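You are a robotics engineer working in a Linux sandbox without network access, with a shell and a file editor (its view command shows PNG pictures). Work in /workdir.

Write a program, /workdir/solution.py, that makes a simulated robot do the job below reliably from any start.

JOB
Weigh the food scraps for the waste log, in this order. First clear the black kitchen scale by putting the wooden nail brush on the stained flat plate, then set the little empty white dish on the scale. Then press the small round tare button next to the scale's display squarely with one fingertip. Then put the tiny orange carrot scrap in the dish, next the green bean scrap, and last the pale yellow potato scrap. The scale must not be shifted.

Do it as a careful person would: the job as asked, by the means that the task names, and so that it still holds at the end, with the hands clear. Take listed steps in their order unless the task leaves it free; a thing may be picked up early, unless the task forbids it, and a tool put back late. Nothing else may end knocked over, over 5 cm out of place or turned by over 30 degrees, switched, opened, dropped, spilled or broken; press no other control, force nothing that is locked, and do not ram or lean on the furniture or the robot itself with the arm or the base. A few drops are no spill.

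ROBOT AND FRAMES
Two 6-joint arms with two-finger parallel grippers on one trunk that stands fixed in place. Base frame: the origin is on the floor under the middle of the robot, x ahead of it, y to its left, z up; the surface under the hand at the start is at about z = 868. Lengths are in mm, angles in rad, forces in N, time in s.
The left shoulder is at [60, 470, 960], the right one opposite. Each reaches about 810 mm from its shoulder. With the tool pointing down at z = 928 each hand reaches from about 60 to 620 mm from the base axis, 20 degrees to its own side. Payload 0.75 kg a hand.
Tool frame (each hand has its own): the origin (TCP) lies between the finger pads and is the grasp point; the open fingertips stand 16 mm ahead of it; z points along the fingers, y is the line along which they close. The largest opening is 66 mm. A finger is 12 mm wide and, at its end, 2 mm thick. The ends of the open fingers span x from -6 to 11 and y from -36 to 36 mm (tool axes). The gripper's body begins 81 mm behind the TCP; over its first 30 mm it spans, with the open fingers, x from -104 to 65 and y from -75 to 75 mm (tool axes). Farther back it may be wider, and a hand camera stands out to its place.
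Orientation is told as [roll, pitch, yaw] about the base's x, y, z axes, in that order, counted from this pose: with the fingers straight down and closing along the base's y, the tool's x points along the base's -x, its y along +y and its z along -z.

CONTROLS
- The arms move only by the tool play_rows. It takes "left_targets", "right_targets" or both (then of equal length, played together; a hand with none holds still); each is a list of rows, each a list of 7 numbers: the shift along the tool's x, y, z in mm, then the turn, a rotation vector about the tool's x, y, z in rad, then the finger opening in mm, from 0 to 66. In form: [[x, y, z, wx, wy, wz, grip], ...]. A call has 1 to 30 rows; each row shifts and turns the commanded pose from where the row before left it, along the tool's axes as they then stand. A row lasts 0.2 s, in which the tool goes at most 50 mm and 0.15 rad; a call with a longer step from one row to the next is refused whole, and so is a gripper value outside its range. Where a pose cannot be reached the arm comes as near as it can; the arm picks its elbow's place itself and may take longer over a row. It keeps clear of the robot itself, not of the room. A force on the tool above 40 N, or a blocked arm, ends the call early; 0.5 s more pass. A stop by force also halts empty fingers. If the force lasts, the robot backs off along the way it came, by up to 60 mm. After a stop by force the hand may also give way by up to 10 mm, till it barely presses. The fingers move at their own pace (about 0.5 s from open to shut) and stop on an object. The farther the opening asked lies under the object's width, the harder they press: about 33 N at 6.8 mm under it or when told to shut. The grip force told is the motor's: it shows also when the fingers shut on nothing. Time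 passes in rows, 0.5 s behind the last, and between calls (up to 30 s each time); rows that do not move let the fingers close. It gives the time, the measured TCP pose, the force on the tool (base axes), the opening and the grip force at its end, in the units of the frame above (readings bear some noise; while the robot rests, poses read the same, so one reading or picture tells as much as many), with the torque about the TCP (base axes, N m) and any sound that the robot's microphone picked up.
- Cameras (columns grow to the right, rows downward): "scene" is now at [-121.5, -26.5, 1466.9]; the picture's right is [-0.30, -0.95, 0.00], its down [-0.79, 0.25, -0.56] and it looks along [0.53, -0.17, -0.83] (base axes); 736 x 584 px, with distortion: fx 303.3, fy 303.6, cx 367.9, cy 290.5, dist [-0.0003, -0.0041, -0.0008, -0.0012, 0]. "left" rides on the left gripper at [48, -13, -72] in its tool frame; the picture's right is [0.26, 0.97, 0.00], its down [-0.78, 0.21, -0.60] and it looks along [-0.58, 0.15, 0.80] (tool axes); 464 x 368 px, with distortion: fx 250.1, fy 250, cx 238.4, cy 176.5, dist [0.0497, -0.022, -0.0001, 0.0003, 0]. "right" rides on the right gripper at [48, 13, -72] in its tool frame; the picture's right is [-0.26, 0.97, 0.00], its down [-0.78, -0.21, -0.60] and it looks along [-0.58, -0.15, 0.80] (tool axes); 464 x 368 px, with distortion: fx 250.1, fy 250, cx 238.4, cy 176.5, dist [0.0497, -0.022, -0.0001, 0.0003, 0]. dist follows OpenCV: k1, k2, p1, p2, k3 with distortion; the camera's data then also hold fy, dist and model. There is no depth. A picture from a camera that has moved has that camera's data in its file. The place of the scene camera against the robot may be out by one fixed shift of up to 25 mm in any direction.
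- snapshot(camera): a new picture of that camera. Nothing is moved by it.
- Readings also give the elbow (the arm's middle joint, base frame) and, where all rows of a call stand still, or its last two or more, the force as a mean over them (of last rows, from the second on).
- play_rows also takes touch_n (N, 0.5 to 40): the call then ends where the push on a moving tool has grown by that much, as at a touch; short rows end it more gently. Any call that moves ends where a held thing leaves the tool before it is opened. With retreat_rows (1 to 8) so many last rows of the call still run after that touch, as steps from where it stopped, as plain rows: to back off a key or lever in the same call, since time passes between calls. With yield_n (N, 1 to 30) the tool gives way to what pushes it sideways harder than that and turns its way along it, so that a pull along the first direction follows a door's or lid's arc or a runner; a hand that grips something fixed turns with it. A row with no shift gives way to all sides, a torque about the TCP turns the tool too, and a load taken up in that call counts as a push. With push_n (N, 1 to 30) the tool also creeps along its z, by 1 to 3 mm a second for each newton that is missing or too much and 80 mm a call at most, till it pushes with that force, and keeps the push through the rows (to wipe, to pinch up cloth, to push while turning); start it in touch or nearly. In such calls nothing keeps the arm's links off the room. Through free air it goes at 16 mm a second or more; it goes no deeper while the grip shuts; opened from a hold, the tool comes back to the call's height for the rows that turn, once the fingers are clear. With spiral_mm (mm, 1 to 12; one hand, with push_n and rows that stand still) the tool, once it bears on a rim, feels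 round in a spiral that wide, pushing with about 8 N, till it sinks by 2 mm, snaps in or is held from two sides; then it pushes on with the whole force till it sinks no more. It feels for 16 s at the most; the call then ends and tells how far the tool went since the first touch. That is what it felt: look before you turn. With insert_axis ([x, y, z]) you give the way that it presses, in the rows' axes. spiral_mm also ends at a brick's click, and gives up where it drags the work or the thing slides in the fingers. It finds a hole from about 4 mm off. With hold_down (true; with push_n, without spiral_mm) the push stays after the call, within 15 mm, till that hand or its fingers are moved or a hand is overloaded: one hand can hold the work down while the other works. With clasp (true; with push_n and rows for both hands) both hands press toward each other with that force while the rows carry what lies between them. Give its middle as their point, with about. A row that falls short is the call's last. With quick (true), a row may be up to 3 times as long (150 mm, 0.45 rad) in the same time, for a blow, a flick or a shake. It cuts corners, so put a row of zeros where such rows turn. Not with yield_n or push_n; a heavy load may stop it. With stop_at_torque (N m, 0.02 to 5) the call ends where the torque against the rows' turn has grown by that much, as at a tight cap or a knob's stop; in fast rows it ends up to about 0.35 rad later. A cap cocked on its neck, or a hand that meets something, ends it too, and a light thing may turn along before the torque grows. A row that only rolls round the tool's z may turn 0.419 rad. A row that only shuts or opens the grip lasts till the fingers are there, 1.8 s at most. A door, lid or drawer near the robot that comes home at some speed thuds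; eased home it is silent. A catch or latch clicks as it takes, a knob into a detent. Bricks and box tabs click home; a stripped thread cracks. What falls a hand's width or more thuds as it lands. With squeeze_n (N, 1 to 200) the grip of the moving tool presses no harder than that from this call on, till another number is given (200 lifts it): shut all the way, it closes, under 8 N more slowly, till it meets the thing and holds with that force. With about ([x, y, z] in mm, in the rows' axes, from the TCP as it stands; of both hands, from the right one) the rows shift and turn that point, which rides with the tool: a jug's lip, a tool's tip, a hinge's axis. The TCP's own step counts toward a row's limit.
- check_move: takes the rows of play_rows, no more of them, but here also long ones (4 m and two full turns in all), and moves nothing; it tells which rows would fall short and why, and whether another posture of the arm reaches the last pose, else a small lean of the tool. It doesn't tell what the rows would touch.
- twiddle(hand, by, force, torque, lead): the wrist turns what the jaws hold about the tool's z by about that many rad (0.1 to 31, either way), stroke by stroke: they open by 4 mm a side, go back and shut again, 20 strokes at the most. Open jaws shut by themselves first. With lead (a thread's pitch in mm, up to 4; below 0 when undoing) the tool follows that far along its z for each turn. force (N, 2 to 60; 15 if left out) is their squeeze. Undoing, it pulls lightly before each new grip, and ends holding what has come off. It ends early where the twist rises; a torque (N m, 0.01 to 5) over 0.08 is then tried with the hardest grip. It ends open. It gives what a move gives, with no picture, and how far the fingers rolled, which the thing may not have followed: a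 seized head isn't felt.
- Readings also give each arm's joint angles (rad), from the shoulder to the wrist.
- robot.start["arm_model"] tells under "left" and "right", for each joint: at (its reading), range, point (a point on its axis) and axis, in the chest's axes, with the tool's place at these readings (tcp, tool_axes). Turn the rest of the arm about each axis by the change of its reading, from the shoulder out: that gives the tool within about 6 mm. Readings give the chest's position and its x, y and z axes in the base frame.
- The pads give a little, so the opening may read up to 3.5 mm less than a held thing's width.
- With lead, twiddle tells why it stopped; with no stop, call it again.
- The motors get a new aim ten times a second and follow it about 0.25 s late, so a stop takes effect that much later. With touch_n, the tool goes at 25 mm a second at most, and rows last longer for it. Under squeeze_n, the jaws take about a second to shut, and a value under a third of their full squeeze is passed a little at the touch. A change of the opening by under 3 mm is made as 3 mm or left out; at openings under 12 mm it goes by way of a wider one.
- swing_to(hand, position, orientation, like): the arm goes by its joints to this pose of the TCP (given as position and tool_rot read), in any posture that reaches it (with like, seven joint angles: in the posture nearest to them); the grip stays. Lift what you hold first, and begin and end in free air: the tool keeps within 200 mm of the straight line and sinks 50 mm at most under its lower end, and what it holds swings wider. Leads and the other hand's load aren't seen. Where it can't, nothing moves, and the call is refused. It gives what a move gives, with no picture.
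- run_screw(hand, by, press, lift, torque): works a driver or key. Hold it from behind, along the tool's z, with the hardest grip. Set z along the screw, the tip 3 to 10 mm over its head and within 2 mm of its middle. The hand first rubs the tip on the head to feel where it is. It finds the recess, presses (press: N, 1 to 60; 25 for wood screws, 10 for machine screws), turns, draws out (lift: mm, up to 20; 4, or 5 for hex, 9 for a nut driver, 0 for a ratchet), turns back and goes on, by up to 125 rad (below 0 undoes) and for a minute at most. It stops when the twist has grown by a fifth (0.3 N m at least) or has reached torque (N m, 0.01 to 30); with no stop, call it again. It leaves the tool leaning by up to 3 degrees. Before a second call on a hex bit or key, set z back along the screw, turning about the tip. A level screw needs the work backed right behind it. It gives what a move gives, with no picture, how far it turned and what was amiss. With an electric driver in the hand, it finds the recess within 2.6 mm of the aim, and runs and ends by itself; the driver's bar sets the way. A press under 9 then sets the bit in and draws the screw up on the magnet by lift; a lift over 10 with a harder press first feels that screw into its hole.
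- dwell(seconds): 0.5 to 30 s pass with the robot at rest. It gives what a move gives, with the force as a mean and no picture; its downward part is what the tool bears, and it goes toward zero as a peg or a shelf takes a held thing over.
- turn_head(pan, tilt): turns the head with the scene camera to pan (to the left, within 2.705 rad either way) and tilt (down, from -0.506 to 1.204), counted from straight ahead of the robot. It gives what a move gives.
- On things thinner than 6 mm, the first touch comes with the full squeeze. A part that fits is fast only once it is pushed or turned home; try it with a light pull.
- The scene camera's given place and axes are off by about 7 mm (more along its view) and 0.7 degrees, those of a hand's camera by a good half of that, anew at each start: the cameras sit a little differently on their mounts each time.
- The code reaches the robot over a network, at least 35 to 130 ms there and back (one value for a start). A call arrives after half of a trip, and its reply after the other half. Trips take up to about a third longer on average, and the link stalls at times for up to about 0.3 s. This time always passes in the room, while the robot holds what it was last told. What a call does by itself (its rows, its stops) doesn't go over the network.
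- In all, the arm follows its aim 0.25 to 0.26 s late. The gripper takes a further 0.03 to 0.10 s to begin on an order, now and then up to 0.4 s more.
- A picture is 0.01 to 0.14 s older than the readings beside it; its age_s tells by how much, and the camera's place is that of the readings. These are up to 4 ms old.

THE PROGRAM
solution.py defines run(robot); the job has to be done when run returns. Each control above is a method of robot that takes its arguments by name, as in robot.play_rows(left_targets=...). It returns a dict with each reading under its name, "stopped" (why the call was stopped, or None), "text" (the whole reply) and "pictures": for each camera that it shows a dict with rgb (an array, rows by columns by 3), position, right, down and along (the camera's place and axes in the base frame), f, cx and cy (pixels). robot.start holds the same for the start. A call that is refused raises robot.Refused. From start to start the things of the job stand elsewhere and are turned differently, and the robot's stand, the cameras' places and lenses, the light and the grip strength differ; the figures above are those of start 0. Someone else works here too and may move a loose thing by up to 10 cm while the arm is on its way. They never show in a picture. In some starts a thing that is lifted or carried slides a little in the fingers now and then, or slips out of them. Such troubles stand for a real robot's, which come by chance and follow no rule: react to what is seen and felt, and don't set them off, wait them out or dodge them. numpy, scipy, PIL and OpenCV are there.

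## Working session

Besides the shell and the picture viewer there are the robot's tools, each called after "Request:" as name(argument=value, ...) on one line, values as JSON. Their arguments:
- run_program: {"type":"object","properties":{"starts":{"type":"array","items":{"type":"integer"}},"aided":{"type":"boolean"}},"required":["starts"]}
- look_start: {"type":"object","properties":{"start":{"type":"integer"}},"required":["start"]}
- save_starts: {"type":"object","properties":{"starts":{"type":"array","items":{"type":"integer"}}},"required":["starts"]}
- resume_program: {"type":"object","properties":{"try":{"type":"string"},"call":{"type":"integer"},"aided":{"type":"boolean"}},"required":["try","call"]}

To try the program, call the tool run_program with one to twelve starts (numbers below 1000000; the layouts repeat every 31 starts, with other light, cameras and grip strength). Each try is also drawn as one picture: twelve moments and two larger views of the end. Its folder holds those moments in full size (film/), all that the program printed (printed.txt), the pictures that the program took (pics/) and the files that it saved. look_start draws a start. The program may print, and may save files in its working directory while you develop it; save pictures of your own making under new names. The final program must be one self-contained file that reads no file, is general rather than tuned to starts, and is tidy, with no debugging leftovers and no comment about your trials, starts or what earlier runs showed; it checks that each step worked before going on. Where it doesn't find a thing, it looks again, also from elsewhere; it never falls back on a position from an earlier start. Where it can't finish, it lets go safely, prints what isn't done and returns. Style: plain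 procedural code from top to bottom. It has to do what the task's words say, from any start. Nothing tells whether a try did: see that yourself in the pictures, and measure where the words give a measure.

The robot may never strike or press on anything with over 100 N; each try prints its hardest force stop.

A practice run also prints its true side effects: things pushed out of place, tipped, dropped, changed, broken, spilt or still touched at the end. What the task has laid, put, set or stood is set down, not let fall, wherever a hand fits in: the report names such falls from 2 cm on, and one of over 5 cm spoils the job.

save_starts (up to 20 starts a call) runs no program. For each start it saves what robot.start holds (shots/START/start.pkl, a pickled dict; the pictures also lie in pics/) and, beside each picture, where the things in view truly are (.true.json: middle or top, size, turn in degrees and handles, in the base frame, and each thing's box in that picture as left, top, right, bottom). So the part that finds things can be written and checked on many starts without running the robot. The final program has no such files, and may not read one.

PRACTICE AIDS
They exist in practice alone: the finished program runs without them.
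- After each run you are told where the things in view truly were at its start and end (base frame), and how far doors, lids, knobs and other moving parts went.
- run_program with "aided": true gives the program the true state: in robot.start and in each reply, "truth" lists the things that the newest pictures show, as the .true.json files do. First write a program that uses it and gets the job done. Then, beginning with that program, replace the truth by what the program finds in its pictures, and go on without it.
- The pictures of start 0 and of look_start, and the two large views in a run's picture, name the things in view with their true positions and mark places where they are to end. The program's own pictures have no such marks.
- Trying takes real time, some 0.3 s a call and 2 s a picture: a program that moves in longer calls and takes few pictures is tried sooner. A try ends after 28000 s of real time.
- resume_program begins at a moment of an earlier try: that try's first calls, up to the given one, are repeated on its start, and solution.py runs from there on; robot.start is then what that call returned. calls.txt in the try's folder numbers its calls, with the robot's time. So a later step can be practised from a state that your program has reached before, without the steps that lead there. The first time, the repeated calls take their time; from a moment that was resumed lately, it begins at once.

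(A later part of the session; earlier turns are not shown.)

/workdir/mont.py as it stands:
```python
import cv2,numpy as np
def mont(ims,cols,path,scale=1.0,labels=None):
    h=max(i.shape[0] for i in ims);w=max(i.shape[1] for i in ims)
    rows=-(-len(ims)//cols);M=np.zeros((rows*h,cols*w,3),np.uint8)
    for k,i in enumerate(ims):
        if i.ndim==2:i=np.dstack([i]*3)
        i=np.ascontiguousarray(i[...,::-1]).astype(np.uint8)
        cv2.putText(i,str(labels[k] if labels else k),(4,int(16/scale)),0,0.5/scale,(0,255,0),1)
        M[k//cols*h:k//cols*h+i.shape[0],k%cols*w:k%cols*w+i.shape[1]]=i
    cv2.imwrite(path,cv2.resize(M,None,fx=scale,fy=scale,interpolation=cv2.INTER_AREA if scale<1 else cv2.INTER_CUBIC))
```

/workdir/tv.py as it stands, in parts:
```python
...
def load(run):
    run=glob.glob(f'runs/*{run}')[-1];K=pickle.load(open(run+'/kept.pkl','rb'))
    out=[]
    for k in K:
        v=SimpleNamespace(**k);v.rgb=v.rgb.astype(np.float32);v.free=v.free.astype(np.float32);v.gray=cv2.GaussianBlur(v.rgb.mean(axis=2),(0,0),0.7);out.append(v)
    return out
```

Request:
run_program(starts=[9,10,15,22,4,19], aided=true)

```text
start 9: the program ran to its end; ended at 1644 s after 954 calls; force stops 0; side effects: bean scrap was let fall 3 cm into its place; picture: runs/023_start9/film.png
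truly, at the start (base frame, mm): nail brush middle [368.0, 64.0, 903.0], turned -94.0 degrees; used plate middle [600.0, 80.0, 878.0], turned -90.0 degrees; tablet dish middle [421.0, 315.0, 883.0], turned 40.0 degrees; kitchen scale pan top [368.0, 64.0, 886.0], turned -94.0 degrees; kitchen scale tare button middle [261.0, 16.0, 887.0], slid to -0.0 (shut 0.0, open 2.0); carrot scrap middle [483.0, -119.0, 871.0], turned 106.0 degrees; bean scrap middle [456.0, -164.0, 871.0], turned 71.0 degrees; potato scrap middle [419.0, -181.0, 871.0], turned 155.0 degrees; kitchen scale middle [350.0, 65.0, 877.0], turned -94.0 degrees; dial middle [340.0, -200.0, 916.0], turned to 0.0 degrees (shut 0.0, open 355.0); kitchen timer middle [340.0, -200.0, 885.0], turned -90.0 degrees; top bench drawer unit drawer middle [518.0, 200.0, 744.0], slid to 0.0 (shut 0.0, open 475.0)
truly, at the end (base frame, mm): nail brush middle [609.0, 87.0, 891.0], turned -36.0 degrees; used plate middle [600.0, 80.0, 878.0], turned -90.0 degrees; tablet dish middle [363.0, 105.0, 901.0], turned 6.0 degrees; kitchen scale pan top [368.0, 64.0, 886.0], turned -94.0 degrees; kitchen scale tare button middle [261.0, 15.0, 887.0], slid to -0.0 (shut 0.0, open 2.0); carrot scrap middle [388.0, 111.0, 897.0], turned 51.0 degrees; potato scrap middle [344.0, 122.0, 897.0], turned 126.0 degrees; kitchen scale middle [350.0, 65.0, 877.0], turned -94.0 degrees; dial middle [340.0, -200.0, 916.0], turned to 0.0 degrees (shut 0.0, open 355.0); kitchen timer middle [340.0, -200.0, 885.0], turned -90.0 degrees
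truly, parts that move: kitchen scale tare button slides from 0 (shut) to 2 (open) mm: -0 at the start, -0 to 2 on the way, -0 at the end; dial turns from 0 (shut) to 355 (open) degrees: 0 at the start, 0 to 0 on the way, 0 at the end; top bench drawer unit drawer slides from 0 (shut) to 475 (open) mm: 0 at the start, 0 to 0 on the way, 0 at the end; second bench drawer unit drawer slides from 0 (shut) to 475 (open) mm: 0 at the start, 0 to 0 on the way, 0 at the end; red stop button slides from 0 (shut) to 4 (open) mm: -0 at the start, -0 to -0 on the way, -0 at the end; green wash button slides from 0 (shut) to 4 (open) mm: -0 at the start, -0 to -0 on the way, -0 at the end; belt switch turns from 0 (shut) to 50 (open) degrees: 0 at the start, 0 to 0 on the way, 0 at the end; left bench cupboard door turns from 0 (shut) to 108 (open) degrees: 0 at the start, 0 to 0 on the way, 0 at the end
Stopped: the bean scrap does not get into the dish. Not done: last check.

start 10: the program ran to its end; ended at 1063 s after 691 calls; force stops 0; side effects: peel was dropped, not set down; bean scrap was let fall 6 cm into its place; picture: runs/023_start10/film.png
truly, at the start (base frame, mm): nail brush middle [348.0, 22.0, 903.0], turned -90.0 degrees; used plate middle [605.0, 40.0, 878.0], turned 102.0 degrees; tablet dish middle [381.0, 270.0, 883.0], turned 101.0 degrees; kitchen scale pan top [348.0, 22.0, 886.0], turned -90.0 degrees; kitchen scale tare button middle [244.0, -33.0, 887.0], slid to -0.0 (shut 0.0, open 2.0); carrot scrap middle [446.0, -157.0, 871.0], turned -57.0 degrees; bean scrap middle [299.0, -170.0, 871.0], turned 119.0 degrees; kitchen scale middle [330.0, 22.0, 877.0], turned -90.0 degrees; dial middle [290.0, -258.0, 916.0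], turned to 0.0 degrees (shut 0.0, open 355.0); kitchen timer middle [290.0, -258.0, 885.0], turned -90.0 degrees; top bench drawer unit drawer middle [468.0, 150.0, 744.0], slid to 0.0 (shut 0.0, open 475.0)
truly, at the end (base frame, mm): nail brush middle [606.0, 38.0, 891.0], turned -40.0 degrees; used plate middle [605.0, 40.0, 878.0], turned 102.0 degrees; tablet dish middle [337.0, 33.0, 901.0], turned 81.0 degrees; kitchen scale pan top [349.0, 36.0, 886.0], turned -86.0 degrees; kitchen scale tare button middle [249.0, -26.0, 887.0], slid to -0.0 (shut 0.0, open 2.0); carrot scrap middle [361.0, 51.0, 897.0], turned 47.0 degrees; bean scrap middle [325.0, -69.0, 871.0], turned -153.0 degrees; potato scrap middle [363.0, -288.0, 871.0], turned -104.0 degrees; kitchen scale middle [331.0, 35.0, 877.0], turned -86.0 degrees; dial middle [290.0, -258.0, 916.0], turned to 0.0 degrees (shut 0.0, open 355.0); kitchen timer middle [290.0, -258.0, 885.0], turned -90.0 degrees
truly, parts that move: kitchen scale tare button slides from 0 (shut) to 2 (open) mm: -0 at the start, -0 to 2 on the way, -0 at the end; dial turns from 0 (shut) to 355 (open) degrees: 0 at the start, 0 to 0 on the way, 0 at the end; top bench drawer unit drawer slides from 0 (shut) to 475 (open) mm: 0 at the start, 0 to 0 on the way, 0 at the end; second bench drawer unit drawer slides from 0 (shut) to 475 (open) mm: 0 at the start, 0 to 0 on the way, 0 at the end; green wash button slides from 0 (shut) to 4 (open) mm: -0 at the start, -0 to -0 on the way, -0 at the end; red stop button slides from 0 (shut) to 4 (open) mm: -0 at the start, -0 to -0 on the way, -0 at the end; belt switch turns from 0 (shut) to 50 (open) degrees: 0 at the start, 0 to 0 on the way, 0 at the end; main switch turns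 from 0 (shut) to 90 (open) degrees: 0 at the start, 0 to 0 on the way, 0 at the end
The scale has shifted by 7 mm.
The scale has shifted by 6 mm.
Stopped: the bean scrap does not get into the dish. Not done: bean scrap in the dish, potato scrap in the dish, last check.

start 15: the program ran to its end; ended at 665 s after 482 calls; force stops 0; side effects: none; picture: runs/023_start15/film.png
truly, at the start (base frame, mm): nail brush middle [360.0, -45.0, 903.0], turned -105.0 degrees; used plate middle [591.0, -65.0, 878.0], turned 178.0 degrees; tablet dish middle [416.0, 175.0, 883.0], turned 100.0 degrees; kitchen scale pan top [360.0, -45.0, 886.0], turned -105.0 degrees; kitchen scale tare button middle [246.0, -72.0, 887.0], slid to -0.0 (shut 0.0, open 2.0); carrot scrap middle [269.0, -211.0, 871.0], turned -81.0 degrees; bean scrap middle [356.0, -282.0, 871.0], turned -136.0 degrees; potato scrap middle [408.0, -309.0, 871.0], turned 111.0 degrees; kitchen scale middle [343.0, -40.0, 877.0], turned -105.0 degrees; dial middle [290.0, -352.0, 916.0], turned to 0.0 degrees (shut 0.0, open 355.0); kitchen timer middle [290.0, -352.0, 885.0], turned -90.0 degrees; top bench drawer unit drawer middle [468.0, 200.0, 744.0], slid to 0.0 (shut 0.0, open 475.0)
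truly, at the end (base frame, mm): nail brush middle [594.0, -68.0, 891.0], turned -142.0 degrees; used plate middle [591.0, -65.0, 878.0], turned 178.0 degrees; tablet dish middle [360.0, -38.0, 901.0], turned 70.0 degrees; kitchen scale pan top [360.0, -44.0, 886.0], turned -105.0 degrees; kitchen scale tare button middle [246.0, -72.0, 887.0], slid to -0.0 (shut 0.0, open 2.0); carrot scrap middle [351.0, -29.0, 897.0], turned -27.0 degrees; bean scrap middle [377.0, -39.0, 897.0], turned 60.0 degrees; potato scrap middle [349.0, -60.0, 897.0], turned 54.0 degrees; kitchen scale middle [343.0, -40.0, 877.0], turned -105.0 degrees; dial middle [290.0, -352.0, 916.0], turned to 0.0 degrees (shut 0.0, open 355.0); kitchen timer middle [290.0, -352.0, 885.0], turned -90.0 degrees
truly, parts that move: kitchen scale tare button slides from 0 (shut) to 2 (open) mm: -0 at the start, -0 to 2 on the way, -0 at the end; dial turns from 0 (shut) to 355 (open) degrees: 0 at the start, 0 to 0 on the way, 0 at the end; top bench drawer unit drawer slides from 0 (shut) to 475 (open) mm: 0 at the start, 0 to 0 on the way, 0 at the end; second bench drawer unit drawer slides from 0 (shut) to 475 (open) mm: 0 at the start, 0 to 0 on the way, 0 at the end; red stop button slides from 0 (shut) to 4 (open) mm: -0 at the start, -0 to -0 on the way, -0 at the end; left bench cupboard door turns from 0 (shut) to 108 (open) degrees: 0 at the start, 0 to 0 on the way, 0 at the end
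Done: the brush is on the plate, the scale is tared and the three scraps are in the dish.

start 22: the program ran to its end; ended at 860 s after 528 calls; force stops 0; side effects: peel was dropped, not set down; potato scrap was let fall 6 cm into its place; picture: runs/023_start22/film.png
truly, at the start (base frame, mm): nail brush middle [380.0, 16.0, 903.0], turned -95.0 degrees; used plate middle [600.0, -9.0, 878.0], turned -90.0 degrees; tablet dish middle [422.0, 218.0, 883.0], turned -149.0 degrees; kitchen scale pan top [380.0, 16.0, 886.0], turned -95.0 degrees; kitchen scale tare button middle [272.0, -31.0, 887.0], slid to -0.0 (shut 0.0, open 2.0); carrot scrap middle [285.0, -198.0, 871.0], turned -67.0 degrees; bean scrap middle [427.0, -280.0, 871.0], turned -160.0 degrees; potato scrap middle [392.0, -244.0, 871.0], turned 59.0 degrees; kitchen scale middle [362.0, 17.0, 877.0], turned -95.0 degrees; dial middle [340.0, -289.0, 916.0], turned to 0.0 degrees (shut 0.0, open 355.0); kitchen timer middle [340.0, -289.0, 885.0], turned -90.0 degrees; top bench drawer unit drawer middle [518.0, 150.0, 744.0], slid to 0.0 (shut 0.0, open 475.0)
truly, at the end (base frame, mm): nail brush middle [594.0, -10.0, 891.0], turned -138.0 degrees; used plate middle [600.0, -9.0, 878.0], turned -90.0 degrees; tablet dish middle [374.0, 18.0, 901.0], turned -166.0 degrees; kitchen scale pan top [380.0, 17.0, 886.0], turned -93.0 degrees; kitchen scale tare button middle [273.0, -32.0, 887.0], slid to -0.0 (shut 0.0, open 2.0); bean scrap middle [371.0, 8.0, 897.0], turned -24.0 degrees; kitchen scale middle [362.0, 18.0, 877.0], turned -93.0 degrees; dial middle [340.0, -289.0, 916.0], turned to 0.0 degrees (shut 0.0, open 355.0); kitchen timer middle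 [340.0, -289.0, 885.0], turned -90.0 degrees
truly, parts that move: kitchen scale tare button slides from 0 (shut) to 2 (open) mm: -0 at the start, -0 to 2 on the way, -0 at the end; dial turns from 0 (shut) to 355 (open) degrees: 0 at the start, 0 to 0 on the way, 0 at the end; top bench drawer unit drawer slides from 0 (shut) to 475 (open) mm: 0 at the start, 0 to 0 on the way, 0 at the end; second bench drawer unit drawer slides from 0 (shut) to 475 (open) mm: 0 at the start, 0 to 0 on the way, 0 at the end; red stop button slides from 0 (shut) to 4 (open) mm: -0 at the start, -0 to -0 on the way, -0 at the end; green wash button slides from 0 (shut) to 4 (open) mm: -0 at the start, -0 to -0 on the way, -0 at the end; left bench cupboard door turns from 0 (shut) to 108 (open) degrees: 0 at the start, 0 to 0 on the way, 0 at the end
Stopped: the potato scrap does not get into the dish. Not done: potato scrap in the dish, last check.

start 4: the program ran to its end; ended at 587 s after 423 calls; force stops 0; side effects: none; picture: runs/023_start4/film.png
truly, at the start (base frame, mm): nail brush middle [333.0, 38.0, 903.0], turned -101.0 degrees; used plate middle [602.0, 72.0, 878.0], turned 139.0 degrees; tablet dish middle [360.0, 312.0, 883.0], turned 14.0 degrees; kitchen scale pan top [333.0, 38.0, 886.0], turned -101.0 degrees; kitchen scale tare button middle [220.0, 3.0, 887.0], slid to -0.0 (shut 0.0, open 2.0); carrot scrap middle [358.0, -147.0, 871.0], turned 170.0 degrees; bean scrap middle [447.0, -152.0, 871.0], turned 176.0 degrees; potato scrap middle [353.0, -202.0, 871.0], turned -94.0 degrees; kitchen scale middle [315.0, 41.0, 877.0], turned -101.0 degrees; dial middle [290.0, -240.0, 916.0], turned to 0.0 degrees (shut 0.0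, open 355.0); kitchen timer middle [290.0, -240.0, 885.0], turned -90.0 degrees; top bench drawer unit drawer middle [468.0, 200.0, 744.0], slid to 0.0 (shut 0.0, open 475.0)
truly, at the end (base frame, mm): nail brush middle [615.0, 82.0, 891.0], turned -38.0 degrees; used plate middle [602.0, 72.0, 878.0], turned 139.0 degrees; tablet dish middle [330.0, 68.0, 901.0], turned -16.0 degrees; kitchen scale pan top [333.0, 37.0, 886.0], turned -101.0 degrees; kitchen scale tare button middle [220.0, 3.0, 887.0], slid to -0.0 (shut 0.0, open 2.0); carrot scrap middle [346.0, 70.0, 897.0], turned -137.0 degrees; bean scrap middle [324.0, 55.0, 897.0], turned -107.0 degrees; potato scrap middle [324.0, 83.0, 897.0], turned -46.0 degrees; kitchen scale middle [315.0, 41.0, 877.0], turned -101.0 degrees; dial middle [290.0, -240.0, 916.0], turned to 0.0 degrees (shut 0.0, open 355.0); kitchen timer middle [290.0, -240.0, 885.0], turned -90.0 degrees
truly, parts that move: kitchen scale tare button slides from 0 (shut) to 2 (open) mm: -0 at the start, -0 to 2 on the way, -0 at the end; dial turns from 0 (shut) to 355 (open) degrees: 0 at the start, 0 to 0 on the way, 0 at the end; top bench drawer unit drawer slides from 0 (shut) to 475 (open) mm: 0 at the start, 0 to 0 on the way, 0 at the end; second bench drawer unit drawer slides from 0 (shut) to 475 (open) mm: 0 at the start, 0 to 0 on the way, 0 at the end; red stop button slides from 0 (shut) to 4 (open) mm: -0 at the start, -0 to -0 on the way, -0 at the end; green wash button slides from 0 (shut) to 4 (open) mm: -0 at the start, -0 to -0 on the way, -0 at the end; belt switch turns from 0 (shut) to 50 (open) degrees: 0 at the start, 0 to 0 on the way, 0 at the end; main switch turns from 0 (shut) to 90 (open) degrees: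 0 at the start, 0 to 0 on the way, 0 at the end
Done: the brush is on the plate, the scale is tared and the three scraps are in the dish.

start 19: the program ran to its end; ended at 1297 s after 821 calls; force stops 0; side effects: potato scrap was let fall 4 cm into its place; picture: runs/023_start19/film.png
truly, at the start (base frame, mm): nail brush middle [348.0, 35.0, 903.0], turned -90.0 degrees; used plate middle [628.0, 92.0, 878.0], turned -127.0 degrees; tablet dish middle [354.0, 329.0, 883.0], turned -114.0 degrees; kitchen scale pan top [348.0, 35.0, 886.0], turned -90.0 degrees; kitchen scale tare button middle [244.0, -20.0, 887.0], slid to -0.0 (shut 0.0, open 2.0); carrot scrap middle [244.0, -174.0, 871.0], turned -27.0 degrees; bean scrap middle [380.0, -213.0, 871.0], turned -59.0 degrees; potato scrap middle [451.0, -308.0, 871.0], turned -49.0 degrees; kitchen scale middle [330.0, 35.0, 877.0], turned -90.0 degrees; dial middle [290.0, -245.0, 916.0], turned to 0.0 degrees (shut 0.0, open 355.0); kitchen timer middle [290.0, -245.0, 885.0], turned -90.0 degrees; top bench drawer unit drawer middle [468.0, 300.0, 744.0], slid to 0.0 (shut 0.0, open 475.0)
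truly, at the end (base frame, mm): nail brush middle [633.0, 99.0, 891.0], turned -35.0 degrees; used plate middle [628.0, 92.0, 878.0], turned -127.0 degrees; tablet dish middle [333.0, 61.0, 901.0], turned -146.0 degrees; kitchen scale pan top [347.0, 34.0, 886.0], turned -91.0 degrees; kitchen scale tare button middle [243.0, -20.0, 887.0], slid to -0.0 (shut 0.0, open 2.0); carrot scrap middle [340.0, 63.0, 897.0], turned -56.0 degrees; bean scrap middle [322.0, 53.0, 897.0], turned -50.0 degrees; kitchen scale middle [329.0, 35.0, 877.0], turned -91.0 degrees; dial middle [290.0, -245.0, 916.0], turned to 0.0 degrees (shut 0.0, open 355.0); kitchen timer middle [290.0, -245.0, 885.0], turned -90.0 degrees
truly, parts that move: kitchen scale tare button slides from 0 (shut) to 2 (open) mm: -0 at the start, -0 to 2 on the way, -0 at the end; dial turns from 0 (shut) to 355 (open) degrees: 0 at the start, 0 to 0 on the way, 0 at the end; top bench drawer unit drawer slides from 0 (shut) to 475 (open) mm: 0 at the start, 0 to 0 on the way, 0 at the end; second bench drawer unit drawer slides from 0 (shut) to 475 (open) mm: 0 at the start, 0 to 0 on the way, 0 at the end; red stop button slides from 0 (shut) to 4 (open) mm: -0 at the start, -0 to -0 on the way, -0 at the end; green wash button slides from 0 (shut) to 4 (open) mm: -0 at the start, -0 to -0 on the way, -0 at the end; belt switch turns from 0 (shut) to 50 (open) degrees: 0 at the start, 0 to 0 on the way, 0 at the end; left bench cupboard door turns from 0 (shut) to 108 (open) degrees: 0 at the start, 0 to 0 on the way, 0 at the end
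Stopped: the potato scrap does not get into the dish. Not done: potato scrap in the dish, last check.
```

```bash
cd /workdir && python3 brief.py 023_start9 023_start10 023_start22 023_start19 | cut -c1-3000
```

```text
023_start10 BP left [-90.2 40. ] | bg 35.20 | DP left | carried t3 | set t6 | #87 heard: click | text 28.00 | SP r sl0./20. room 51.55 | zf -5.23 | off [-2.8 1.4] [-3.9 1.5] | zf 0.18 | off [-0.2 -2.3] [-0.6 -2.4] | pinch 9.60 | INJECT carrot 71.48 | SP r sl20./20. room 10.36 | zf 2.87 | off [ 1.3 -0.2] [0.6 0.2] | pinch 9.20 | #179 SLIP z917.2 | SP r sl20./20. room 7.54 | zf 0.20 | off [-1. -1.5] [-1.6 -1.3] | pinch 1.80 | SP r sl-20./20. room 4.94 | zf -0.74 | off [0.8 1.8] [1.3 1.9] | pinch 6.40 | #248 SLIP z928. | SP r sl-35./20. room 3.99 | zf 0.63 | off [-0.3 0.9] [-0.2 0.9] | pinch 8.60 | SP r sl-10./10. room 12.32 | zf -4.97 | off [ 0.1 -1.1] [-0.1 -0.7] | pinch 9.60 | INJECT bean 73.54 | SP r sl42./10. room 3.42 | zf -5.93 | off [-12.6 3.5] [-18.3 4.4] | zf 10.38 | off [12.6 -1. ] [10.8 -1. ] | zf -11.68 | SP r sl42./10. room 3.23 | zf -14.15 | SP r sl0./10. room 3.43 | zf -19.60 | SP r sl20./10. room 4.04 | zf -13.72 | SP r sl-35./10. room 4.05 | zf -13.76 | SP r sl-28./10. room 4.54 | zf -13.96 | SP r sl-28./10. room 4.51 | zf -13.36 | SP r sl0./10. room 4.11 | zf -4.84 | off [-3. 0.3] [-3.1 0.1] | zf -7.80 | off [-2.3 1.4] [-3.1 1.6] | zf -6.80 | off [-3.1 0.8] [-4.4 1.2] | zf -0.10 | off [-0. -0.9] [-1.2 0.1] | pinch 0.00 | SP r sl0./10. room 6.00 | #686 notouch

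023_start19 BP left [-90.1 40. ] | #18 brush seen None | BP left [-98.3 40. ] | bg 35.30 | DP left | carried t6 | set t0 | #108 heard: click | text 28.50 | SP r sl0./20. room 14.32 | zf -3.39 | off [-2. 1.2] [-1.8 1.1] | pinch 9.40 | INJECT carrot 82.56 | uncover right 60.72 26.04 23.80 | SP l sl10./0. room 6.97 | zf -1.79 | off [-2. 0.4] [-2. 0.5] | pinch 9.10 | SP r sl0./20. room 17.88 | zf -0.40 | off [2. 0.3] [1.6 0.7] | pinch 9.60 | INJECT bean 89.86 | SP l sl20./0. room 1.85 | zf -1.80 | SP r sl42./20. room 16.21 | zf -4.11 | off [-8.6 1.7] [-10.5 1.8] | zf -0.11 | off [ 0.1 -0.4] [-3.5 -0.2] | pinch 0.00 | uncover left 123.23 8.46 23.43 | SP l sl10./0. room 6.97 | zf 0.91 | off [-0.9 -0.2] [-0.2 0.1] | pinch 9.60 | SP r sl0./28. room 75.06 | zf 3.41 | off [ 2.8 -2. ] [ 3.6 -2.1] | zf -0.00 | off [-2. 2.] [-1.6 2. ] | pinch 9.40 | INJECT potato 77.68 | SP l sl10./0. room 1.28 | #482 scrap seen 20 None | SP r sl-28./20. room 5.31 | zf -2.06 | off [2.6 1.3] [3.3 1.4] | zf 0.02 | off [-2.7 -0.9] [-1.9 -0.7] | zf -0.13 | off [0.7 0.3] [1.1 0.4] | pinch 12.00 | #544 SLIP z922.7 | DP left | carried t3 | set t0 | uncover left 145.75 23.08 22.64 | uncover left 140.18 11.91 23.52 | DP left | carried t4 | set t0 | uncover left 152.72 28.10 19.58 | SP l sl10./0. room 5.86 | zf -3.34 | SP l sl10./0. room 4.46 | zf -0.12 | SP l sl10./0. room 4.93 | zf -0.07 | SP l sl10./0. room 5.14 | zf -0.04

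023_start22 BP right [85.1 40. ] | #20 brush seen None | BP right [75.1 40. ] | bg 35.00 | DP left | carried t4 | set t0 | #110 heard: click | text 28.00 | SP r sl0./20. room 20.45 | zf -2.06 | off [-0.3 -0.6] [-1.4 -0.9] | pinch 10.20 | INJECT carrot 89.62 | SP r sl0./20. room 31.76 | zf 0.31 | off [0.1 0.7] [0.7 0.3] | pinch 10.20 | SP r sl0./10. room 14.08 | zf 0.10 | off [0.5 0. ] [ 0.5 -0.6] | pinch 9.60 | INJECT bean 86.88 | SP r sl-20./10. room 4.33 | zf -4.49 | off [0.1 2.2] [0.1 2.2] | pinch 15.50 | SP r sl0./20. room 10.88 | zf 4.31 | off [0.2 1.1] [-0. 0.5] | pinch 9.60 | INJECT potato 90.42 | SP r sl0./20. room -7.52 | zf -18.43 | SP r sl0./20. room -5.99 | zf -18.47 | SP r sl0./20. room -6.46 | zf -18.56 | SP r sl0./20. room -6.55 | zf -18.45 | SP r sl0./20. room -6.86 | zf -18.36 | SP r sl0./20. room -6.27 | zf -18.31 | SP r sl0./20. room -6.10 | zf -17.78 | SP r sl0./20. room -5.74 | zf -17.75 | SP r sl0./20. room -6.52 | zf -17.77

023_start9 BP left [-93.5 35. ] | bg 35.00 | DP left | carried t3 | set t3 | #97 heard: click | text 28.50 | SP r sl0./28. room 16.25 | zf -3.97 | off [-0.6 1.7] [-1.2 1.9] | pinch 9.80 | #135 SLIP z948.3 | INJECT carrot 79.60 | SP r sl20./28. room 23.50 | zf 1.40 | off [-1.1 -1. ] [-1.9 -0.3] | #171 heard: thud | pinch 0.00 | SP r sl0./28. room 33.54 | zf -1.90 | off [1.2 1. ] [1.3 1.9] | pinch 9.80 | SP r sl0./20. room 20.00 | #236 scrap seen 0 None | SP r sl10./20. room 37.89 | zf 2.19 | off [-1.2 -1.6] [-1.5 -1. ] | pinch 9.20 | INJECT bean 90.24 | SP r sl42./20. room -4.70 | zf -1.19 | off [-2.9 2.8] [-3.1 1.8] | zf 0.03 | off [-0. -2.9] [-1.1 -3.4] | pinch 0.00 | uncover left 114.11 30.31 23.39 | DP left | carried t6 | set t0 | uncover left 113.47 35.09 23.32 | DP left | carried t5 | set t0 | uncover left 116.67 36.84 22.01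 | SP l sl10./0. room 6.97 | zf -3.74 | off [-2.1 -0.5] [-2.4 -1.2] | pinch 9.20 | #504 SLIP z942.7 | SP l sl20./0. room -23.08 | #530 scrap seen 20 None | SP r sl35./28. room 10.33 | zf -4.46 | off [-9.1 -0.6] [-10. -1.7] | zf -0.27 | off [2.3 2.6] [1.9 1.7] | zf 0.36 | off [-0.7 -2.7] [-1.2 -3.6] | pinch 10.10 | INJECT potato 90.11 | SP l sl20./0. room 9.75 | zf 0.17 | off [-0.1 0.3] [-0.2 0.3] | pinch 5.30 | SP l sl20./0. room -22.30 | #714 scrap seen 20 None | SP l sl10./0. room -21.52 | #739 scrap seen 20 None | SP l sl20./0. room -22.27 | #765 scrap seen 20 None | SP l sl10./0. room -21.52 | #790 scrap seen 20 None | SP l sl20./0. room -22.27 | #814 scrap seen 20 None | SP l sl20./0. room -22.27 | #840 scrap seen 20 None | SP l sl10./0. room -21.52 | #867 scrap seen 20 None | SP l sl20./0. room -22.60 | #895 scrap seen 20 None | SP l sl20./0. room -22.46 | #922 scrap seen 20 None | SP l sl10./0. room -21.52 | #949 scrap seen 20 None
```

```bash
cd /workdir && cat show.py; grep "^0" runs/023_start9/log.txt | grep -v " play " | sed -n '/INJECT bean/,$p' | cut -c1-250 | head -90
```

```text
import sys,pickle,glob,numpy as np
from mont import mont
run=glob.glob(f'runs/*{sys.argv[1]}')[-1];K=pickle.load(open(run+'/kept.pkl','rb'))
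sel=eval('list('+sys.argv[2]+')') if len(sys.argv)>2 else range(len(K));sc=float(sys.argv[3]) if len(sys.argv)>3 else .6
ims=[];lab=[]
for i in sel:
    if i>=len(K):continue
    k=K[i];im=k['rgb'].copy()
    if k['cam']=='scene': im=im[70:438,136:600]
    else:
        import cv2
        e=cv2.morphologyEx(k['free'],cv2.MORPH_GRADIENT,np.ones((2,2)));im[e>0]=(0,120,255)
    ims.append(im);lab.append(f"{i} {k['fn']}")
mont(ims,max(1,min(len(ims),int(1900/464/sc))),'v/a.png',sc,lab)
0 #273 396s INJECT bean 90.24 
0 #278 406s in dish [('carrot', array([14. , 10.2]), 25, 0.62)] true [array([24.,  9.])] 
0 #282 414s dish e[5.7 1.2] 886.00 off pan 7.83 
0 #283 414s scraps bean e[ 5.6 -0. ] 0.34 -155.05 
0 #285 422s adopt right q 0.84 share 0.49 lean [ 0.  -2.2  0. ] shift [-36.   26.3   6. ] vs truth [-13.6  17.4   6. ] dyaw -4.88 
0 #287 429s nearby [('carrot', 'e[-5.8  4.9]', 68), ('bean', 'e[-6.7  6.8]', 62)] 
0 #287 429s scrap plan right [122.4  62.4  42.   20. ] reach 2.76 11.81 room -4.70 6.64 
0 #291 435s scrap seen 20 (e[-13.9  10.5] (17.32 9.99) 80.34 0.44) 
0 #293 437s scrap seen 0 (e[-13.3  11.1] (16.58 9.26) 80.65 0.41) 
0 #308 450s touch right at 904.6 in 911.44 889.44 steps [ 1.5  1.4  1.3  1.4  0.9 -0.   0.1 -0.2] trail 14.98 push 9.70 4.90 
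0 #308 450s z fix -1.19 1.79 
0 #310 451s off [-2.9  2.8] [-3.1  1.8] (15.00 8.04) 
0 #315 457s scrap seen 20 (e[-12.8   8.3] (16.86 9.99) 80.59 0.44) 
0 #317 459s scrap seen 0 (e[-12.4   9.5] (16.06 9.22) 80.67 0.43) 
0 #331 471s touch right at 903.4 in 911.44 889.44 steps [ 1.1  1.5  1.1  1.4  1.2  0.1 -0.1  0.1] trail 15.96 push 8.20 5.80 
0 #331 471s z fix 0.03 0.61 
0 #333 472s off [-0.  -2.9] [-1.1 -3.4] (14.59 7.98) 
0 #334 474s pinch 0.00 
0 #341 489s dish e[5.9 1.2] 886.00 off pan 7.93 
0 #348 506s scraps bean e[-9.6 -1.2] 0.39 104.65 
0 #348 506s uncover left 114.11 30.31 23.39 
0 #351 516s adopt left q 0.97 share 0.74 lean [ 1.4 -3.2  0. ] shift [-33.3  -5.5   1. ] vs truth [-10.9 -14.4   1. ] dyaw -1.72 
0 #363 540s dish e[ 3.5 -2.3] 886.00 off pan 42.77 
0 #363 540s dish plan left -67.50 189.68 
0 #366 546s dish seen (e[ -7.  -10.5] 0.51) 
0 #366 546s adopt left q 0.98 share 0.51 lean [ 2.  -2.7  0. ] shift [-33.3  -5.5   4.6] vs truth [-10.9 -14.4   4.6] dyaw -0.02 
0 #368 550s dish still ([-0.3 -1.4] 0.38) 
0 #372 554s no touch left 917.47 steps [1.  1.  1.9] 
0 #374 556s dish grip 8.10 [ 1.2  0.3 -0.3] 
0 #379 561s dish carried [371.0, 69.0, 926.0] tilt 6 z [902.0, 950.0] 
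0 #394 574s touch left at 915.6 in 925.87 913.87 steps [ 1.2  0.6  1.8  1.1  1.1  0.6 -0.   0.1] trail 11.44 push 12.90 7.00 
0 #396 575s dish set [371.0, 65.0, 901.0] tilt 0 z [886.0, 916.0] 
0 #401 585s dish e[4.4 1. ] 886.00 off pan 7.71 
0 #408 602s scraps bean e[-8.7 -3.2] 0.38 54.42 
0 #408 602s uncover left 113.47 35.09 23.32 
0 #411 611s adopt left q 0.98 share 0.63 lean [ 1.4 -3.2  0. ] shift [-32.9  -4.7   1.1] vs truth [-10.5 -13.7   1.1] dyaw -1.72 
0 #422 635s dish e[ 0.3 -2.9] 886.00 off pan 42.14 
0 #422 635s dish plan left -67.67 189.50 
0 #425 641s dish seen (e[ -7.3 -10.7] 0.51) 
0 #425 641s adopt left q 0.96 share 0.51 lean [ 1.4 -2.7  0. ] shift [-32.9  -4.7   3.9] vs truth [-10.5 -13.7   3.9] dyaw 0.02 
0 #427 644s dish still ([-0.  -1.1] 0.38) 
0 #430 648s no touch left 916.77 steps [1.1 1.2] 
0 #432 650s dish grip 8.40 [0.8 0.3 0.6] 
0 #437 655s dish carried [370.0, 67.0, 926.0] tilt 5 z [904.0, 948.0] 
0 #451 667s touch left at 914.5 in 925.17 913.17 steps [ 1.3  0.5  1.5  1.8  1.8  0.4 -0.  -0. ] trail 9.79 push 12.60 7.50 
0 #453 668s dish set [370.0, 63.0, 901.0] tilt 0 z [886.0, 916.0] 
0 #458 677s dish e[4.7 0.1] 886.00 off pan 5.77 
0 #465 694s scraps bean e[-8.4 -3.6] 0.37 51.60 
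0 #465 694s uncover left 116.67 36.84 22.01 
0 #469 705s adopt left q 0.97 share 0.58 lean [ 1.4 -3.3  0. ] shift [-32.9  -4.7   1.1] vs truth [-10.6 -13.6   1.1] dyaw -1.66 
0 #480 728s dish e[ 4.7 -1.2] 886.00 off pan 39.88 
0 #481 728s scraps bean e[5.4 1.5] 0.35 138.37 
0 #483 735s adopt left q 0.96 share 0.55 lean [ 1.5 -3.3  0. ] shift [-33.4  -4.8   1. ] vs truth [-11.  -13.8   1. ] dyaw -1.91 
0 #485 740s nearby [('carrot', 'e[-6.8 -1.5]', 60), ('bean', 'e[-2.4 -4. ]', 120)] 
0 #485 740s scrap plan left [-59.9 120.1  10.    0. ] reach 7.85 51.83 room 6.97 4.85 
0 #488 748s scrap seen 20 (e[-3.8 -4.1] (17.44 12.31) 79.38 0.45) 
0 #490 750s scrap seen 0 (e[-3.4 -5.1] (16.87 11.94) 80.59 0.44) 
0 #499 758s touch left at 907.0 in 911.20 889.20 steps [ 0.1  0.2  0.2 -0.  -0.1 -0.   0.1 -0. ] trail 12.77 push 18.50 inf 
0 #499 758s z fix -3.74 3.87 
0 #501 759s off [-2.1 -0.5] [-2.4 -1.2] (15.66 11.05) 
0 #502 762s pinch 9.20 
0 #503 762s way [array([342.7,  95. , 946. ])] 
0 #509 772s in dish [('carrot', array([15.3,  5.1]), 26, 0.65)] true [array([25.,  6.])] 
0 #511 777s dish e[ 4.4 -1.4] 886.00 off pan 39.62 
0 #520 799s scraps bean e[-15.4  -5.9] 0.30 -142.48 
0 #524 812s adopt left q 0.99 share 0.56 lean [ 1.6 -3.2  0. ] shift [-33.7  -5.2   1.5] vs truth [-11.3 -14.1   1.5] dyaw -1.96 
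0 #526 817s nearby [('carrot', 'e[-7.4 -4.3]', 60)] 
0 #526 817s scrap plan left [ -70.5 -142.5   20.     0. ] reach 85.61 50.86 room -23.08 4.85 
0 #530 826s scrap seen 20 None 
0 #533 833s dish e[ 4.7 -1.1] 886.00 off pan 39.88 
0 #543 856s scraps bean e[-15.4  -5.6] 0.33 -139.53 
0 #546 863s dish e[ 4.4 -1.4] 886.00 off pan 39.66 
0 #547 863s scraps potato e[5.6 2. ] 0.31 167.81 
0 #549 869s nearby [('potato', 'e[-11.8   7.7]', 151)] 
0 #549 869s scrap plan right [151.1 151.1  35.   28. ] reach 45.66 -3.83 room 10.33 3.92 
0 #553 880s scrap seen 20 (e[-14.7  13.3] (13.38 10.75) 43.85 0.43) 
0 #555 882s scrap seen 0 (e[-14.7  14. ] (13.21 11.03) 43.91 0.43) 
0 #566 892s touch right at 890.3 in 893.87 871.87 steps [ 1.5  1.3  2.2  1.2  1.4 -0.  -0.  -0. ] trail 12.93 push 12.30 6.20 
0 #566 892s z fix -4.46 0.63 
0 #568 893s off [-9.1 -0.6] [-10.   -1.7] (11.60 9.91) 
0 #573 899s scrap seen 20 (e[-10.5  10.3] (12.87 10.44) 43.99 0.43) 
0 #575 901s scrap seen 0 (e[-9.5 10.9] (12.39 10.21) 43.96 0.43) 
0 #599 921s touch right at 886.2 in 893.87 871.87 steps [ 1.1  1.   0.4  1.3  1.1  0.9 -0.  -0. ] trail 11.71 push 10.30 4.70 
0 #599 921s z fix -0.27 -3.83 
0 #601 922s off [2.3 2.6] [1.9 1.7] (10.89 9.78) 
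0 #604 925s scrap seen 20 (e[-10.   10.3] (12.97 10.47) 44.05 0.43) 
0 #606 928s scrap seen 0 (e[-9.3 10.5] (12.35 10.22) 43.95 0.42) 
0 #620 939s touch right at 885.5 in 893.87 871.87 steps [ 1.7  1.4  1.4  1.5  1.6  0.2 -0.  -0. ] trail 12.62 push 12.10 4.00 
0 #620 939s z fix 0.36 -4.10 
0 #622 940s off [-0.7 -2.7] [-1.2 -3.6] (11.22 9.66) 
```

```bash
cd /workdir && cat src/z_debug.py; python3 - <<'E'
import pickle
K=pickle.load(open('runs/023_start9/kept.pkl','rb'))
print(K[0].keys())
print([(i,k['n'] if 'n' in k else None,k['cam'][0],k['fn']) for i,k in enumerate(K)][95:140])
E
```

```text
import pickle as _pickle, sys as _sys
np.set_printoptions(precision=1, suppress=True, linewidth=250)
TRUE = {'offset': np.zeros(3), 'now': {}, 'n': 0, 't': 0}
KEPT = []
def _fmt(a):
    if isinstance(a, (float, np.floating)): return '%.2f' % a
    if isinstance(a, tuple): return '(' + ' '.join(_fmt(x) for x in a) + ')'
    if isinstance(a, dict): return '%s tilt %s z %s' % (a.get('centre'), a.get('tilt'), a.get('foot_top_z'))
    return str(a)
def log(*a, level=0, extra=''):
    extra = ' '.join(l for l in extra.split('\n') if not l.startswith(('t:', 'left_', 'right_', 'chest', 'head pan', 'right joints', 'left joints', 'truth', 'stopped in', 'stops so')))
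    with open('log.txt', 'a') as f: f.write('%d #%d %.0fs ' % (level, TRUE['n'], TRUE['t']) + ' '.join(_fmt(x) for x in a) + ' ' + extra + '\n')
def keep(view, cam):
    fn = _sys._getframe(2).f_code.co_name
    if fn == 'look_from': fn = _sys._getframe(3).f_code.co_name
    d = {k: v for k, v in vars(view).items() if k != 'gray'}
    d.update(rgb=view.rgb.astype(np.uint8), free=view.free.astype(np.uint8), cam=cam, fn=fn, n=TRUE['n'], truth=dict(TRUE['now']), offset=TRUE['offset'].copy())
    KEPT.append(d); log('pic', len(KEPT) - 1, cam, fn, level=1)
REC = []
def record(arm, poses, reply):
    q = joints_of_pose(arm, *arm.pose, arm.joints)
    REC.append(dict(hand=arm.hand, n=TRUE['n'], rows=len(poses), q=q, cmd=joints_of_pose(arm, *arm.aim, q), read=arm.joints, pose=arm.pose, aim=arm.aim,
                    force=reply[arm.hand + '_contact_force'], stopped=reply['stopped'], fn=[_sys._getframe(k).f_code.co_name for k in (2, 3, 4)], width=arm.width, opening=arm.opening))
def anchor(job):
    if 'kitchen scale' in TRUE['now']: TRUE['offset'][:2] = np.array(TRUE['now']['kitchen scale']['centre'][:2]) - job.scale.place
def err(name, place):
    t = TRUE['now'].get(name)
    return place if t is None else 'e' + str(place + TRUE['offset'][:2] - t['centre'][:2])
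class _Proxy:
    def __init__(s, robot): s._r = robot; s.start = robot.start; s.Refused = robot.Refused; s._see(robot.start)
    def _see(s, r):
        for t in r.get('truth', []): TRUE['now'][t['name']] = t
        TRUE['t'] = r.get('t', TRUE['t'])
    def __getattr__(s, name):
        def call(**kw):
            r = getattr(s._r, name)(**kw); TRUE['n'] += 1; s._see(r); return r
        return call
_run = run
def run(robot):
    try: _run(_Proxy(robot))
    except Exception:
        import traceback; log('CRASH', traceback.format_exc()); print(traceback.format_exc()[-200:])
    finally: _pickle.dump(KEPT, open('kept.pkl', 'wb')); _pickle.dump(REC, open('rec.pkl', 'wb'))
dict_keys(['rgb', 'free', 'position', 'axes', 'pivot', 'focal', 'centre', 'dist', 'cam', 'fn', 'n', 'truth', 'offset'])
[(95, 417, 'l', 'uncover'), (96, 422, 's', 'search'), (97, 425, 'l', 'take_dish'), (98, 427, 'l', 'take_dish'), (99, 431, 'l', 'take_dish'), (100, 436, 'l', 'put_dish'), (101, 437, 's', 'put_dish'), (102, 453, 'l', 'put_dish'), (103, 458, 's', 'search'), (104, 459, 's', 'search'), (105, 462, 'l', 'search'), (106, 465, 'r', 'search'), (107, 469, 'l', 'register'), (108, 473, 'l', 'uncover'), (109, 475, 'l', 'uncover'), (110, 480, 's', 'search'), (111, 481, 's', 'search'), (112, 483, 'l', 'register'), (113, 485, 'l', 'scraps_around'), (114, 488, 'l', 'straddle_scrap'), (115, 490, 'l', 'straddle_scrap'), (116, 501, 'l', 'take_scrap'), (117, 503, 'l', 'take_scrap'), (118, 509, 'l', 'seen_in_dish'), (119, 511, 's', 'search'), (120, 512, 's', 'search'), (121, 514, 'l', 'search'), (122, 517, 'r', 'search'), (123, 520, 'r', 'search'), (124, 524, 'l', 'register'), (125, 526, 'l', 'scraps_around'), (126, 530, 'l', 'straddle_scrap'), (127, 533, 's', 'search'), (128, 534, 's', 'search'), (129, 537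, 'l', 'search'), (130, 540, 'r', 'search'), (131, 543, 'r', 'search'), (132, 546, 's', 'search'), (133, 547, 's', 'search'), (134, 549, 'r', 'scraps_around'), (135, 553, 'r', 'straddle_scrap'), (136, 555, 'r', 'straddle_scrap'), (137, 568, 'r', 'take_scrap'), (138, 573, 'r', 'straddle_scrap'), (139, 575, 'r', 'straddle_scrap')]
```

```bash
cd /workdir && python3 show.py 023_start9 "[113,117,118,120,123,125,126,131]" 1.0; python3 - <<'E'
import pickle
K=pickle.load(open('runs/023_start9/kept.pkl','rb'))
for i in (117,118,123,125,131): print(i,K[i]['truth']['bean scrap'],K[i]['truth']['tablet dish']['centre'])
E
```

```text
117 {'name': 'bean scrap', 'centre': [408.0, 22.0, 889.0], 'size': [17.0, 11.0, 6.0], 'yaw': -60.0, 'tilt': 166, 'foot_top_z': [884.0, 894.0]} [363.0, 105.0, 901.0]
118 {'name': 'bean scrap', 'centre': [397.0, 72.0, 889.0], 'size': [17.0, 11.0, 6.0], 'yaw': 46.0, 'tilt': 172, 'foot_top_z': [885.0, 893.0]} [363.0, 105.0, 901.0]
123 {'name': 'bean scrap', 'centre': [397.0, 72.0, 889.0], 'size': [17.0, 11.0, 6.0], 'yaw': 46.0, 'tilt': 172, 'foot_top_z': [885.0, 893.0]} [363.0, 105.0, 901.0]
125 {'name': 'bean scrap', 'centre': [397.0, 72.0, 889.0], 'size': [17.0, 11.0, 6.0], 'yaw': 46.0, 'tilt': 172, 'foot_top_z': [885.0, 893.0]} [363.0, 105.0, 901.0]
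131 {'name': 'bean scrap', 'centre': [397.0, 72.0, 889.0], 'size': [17.0, 11.0, 6.0], 'yaw': 46.0, 'tilt': 172, 'foot_top_z': [885.0, 893.0]} [363.0, 105.0, 901.0]
```

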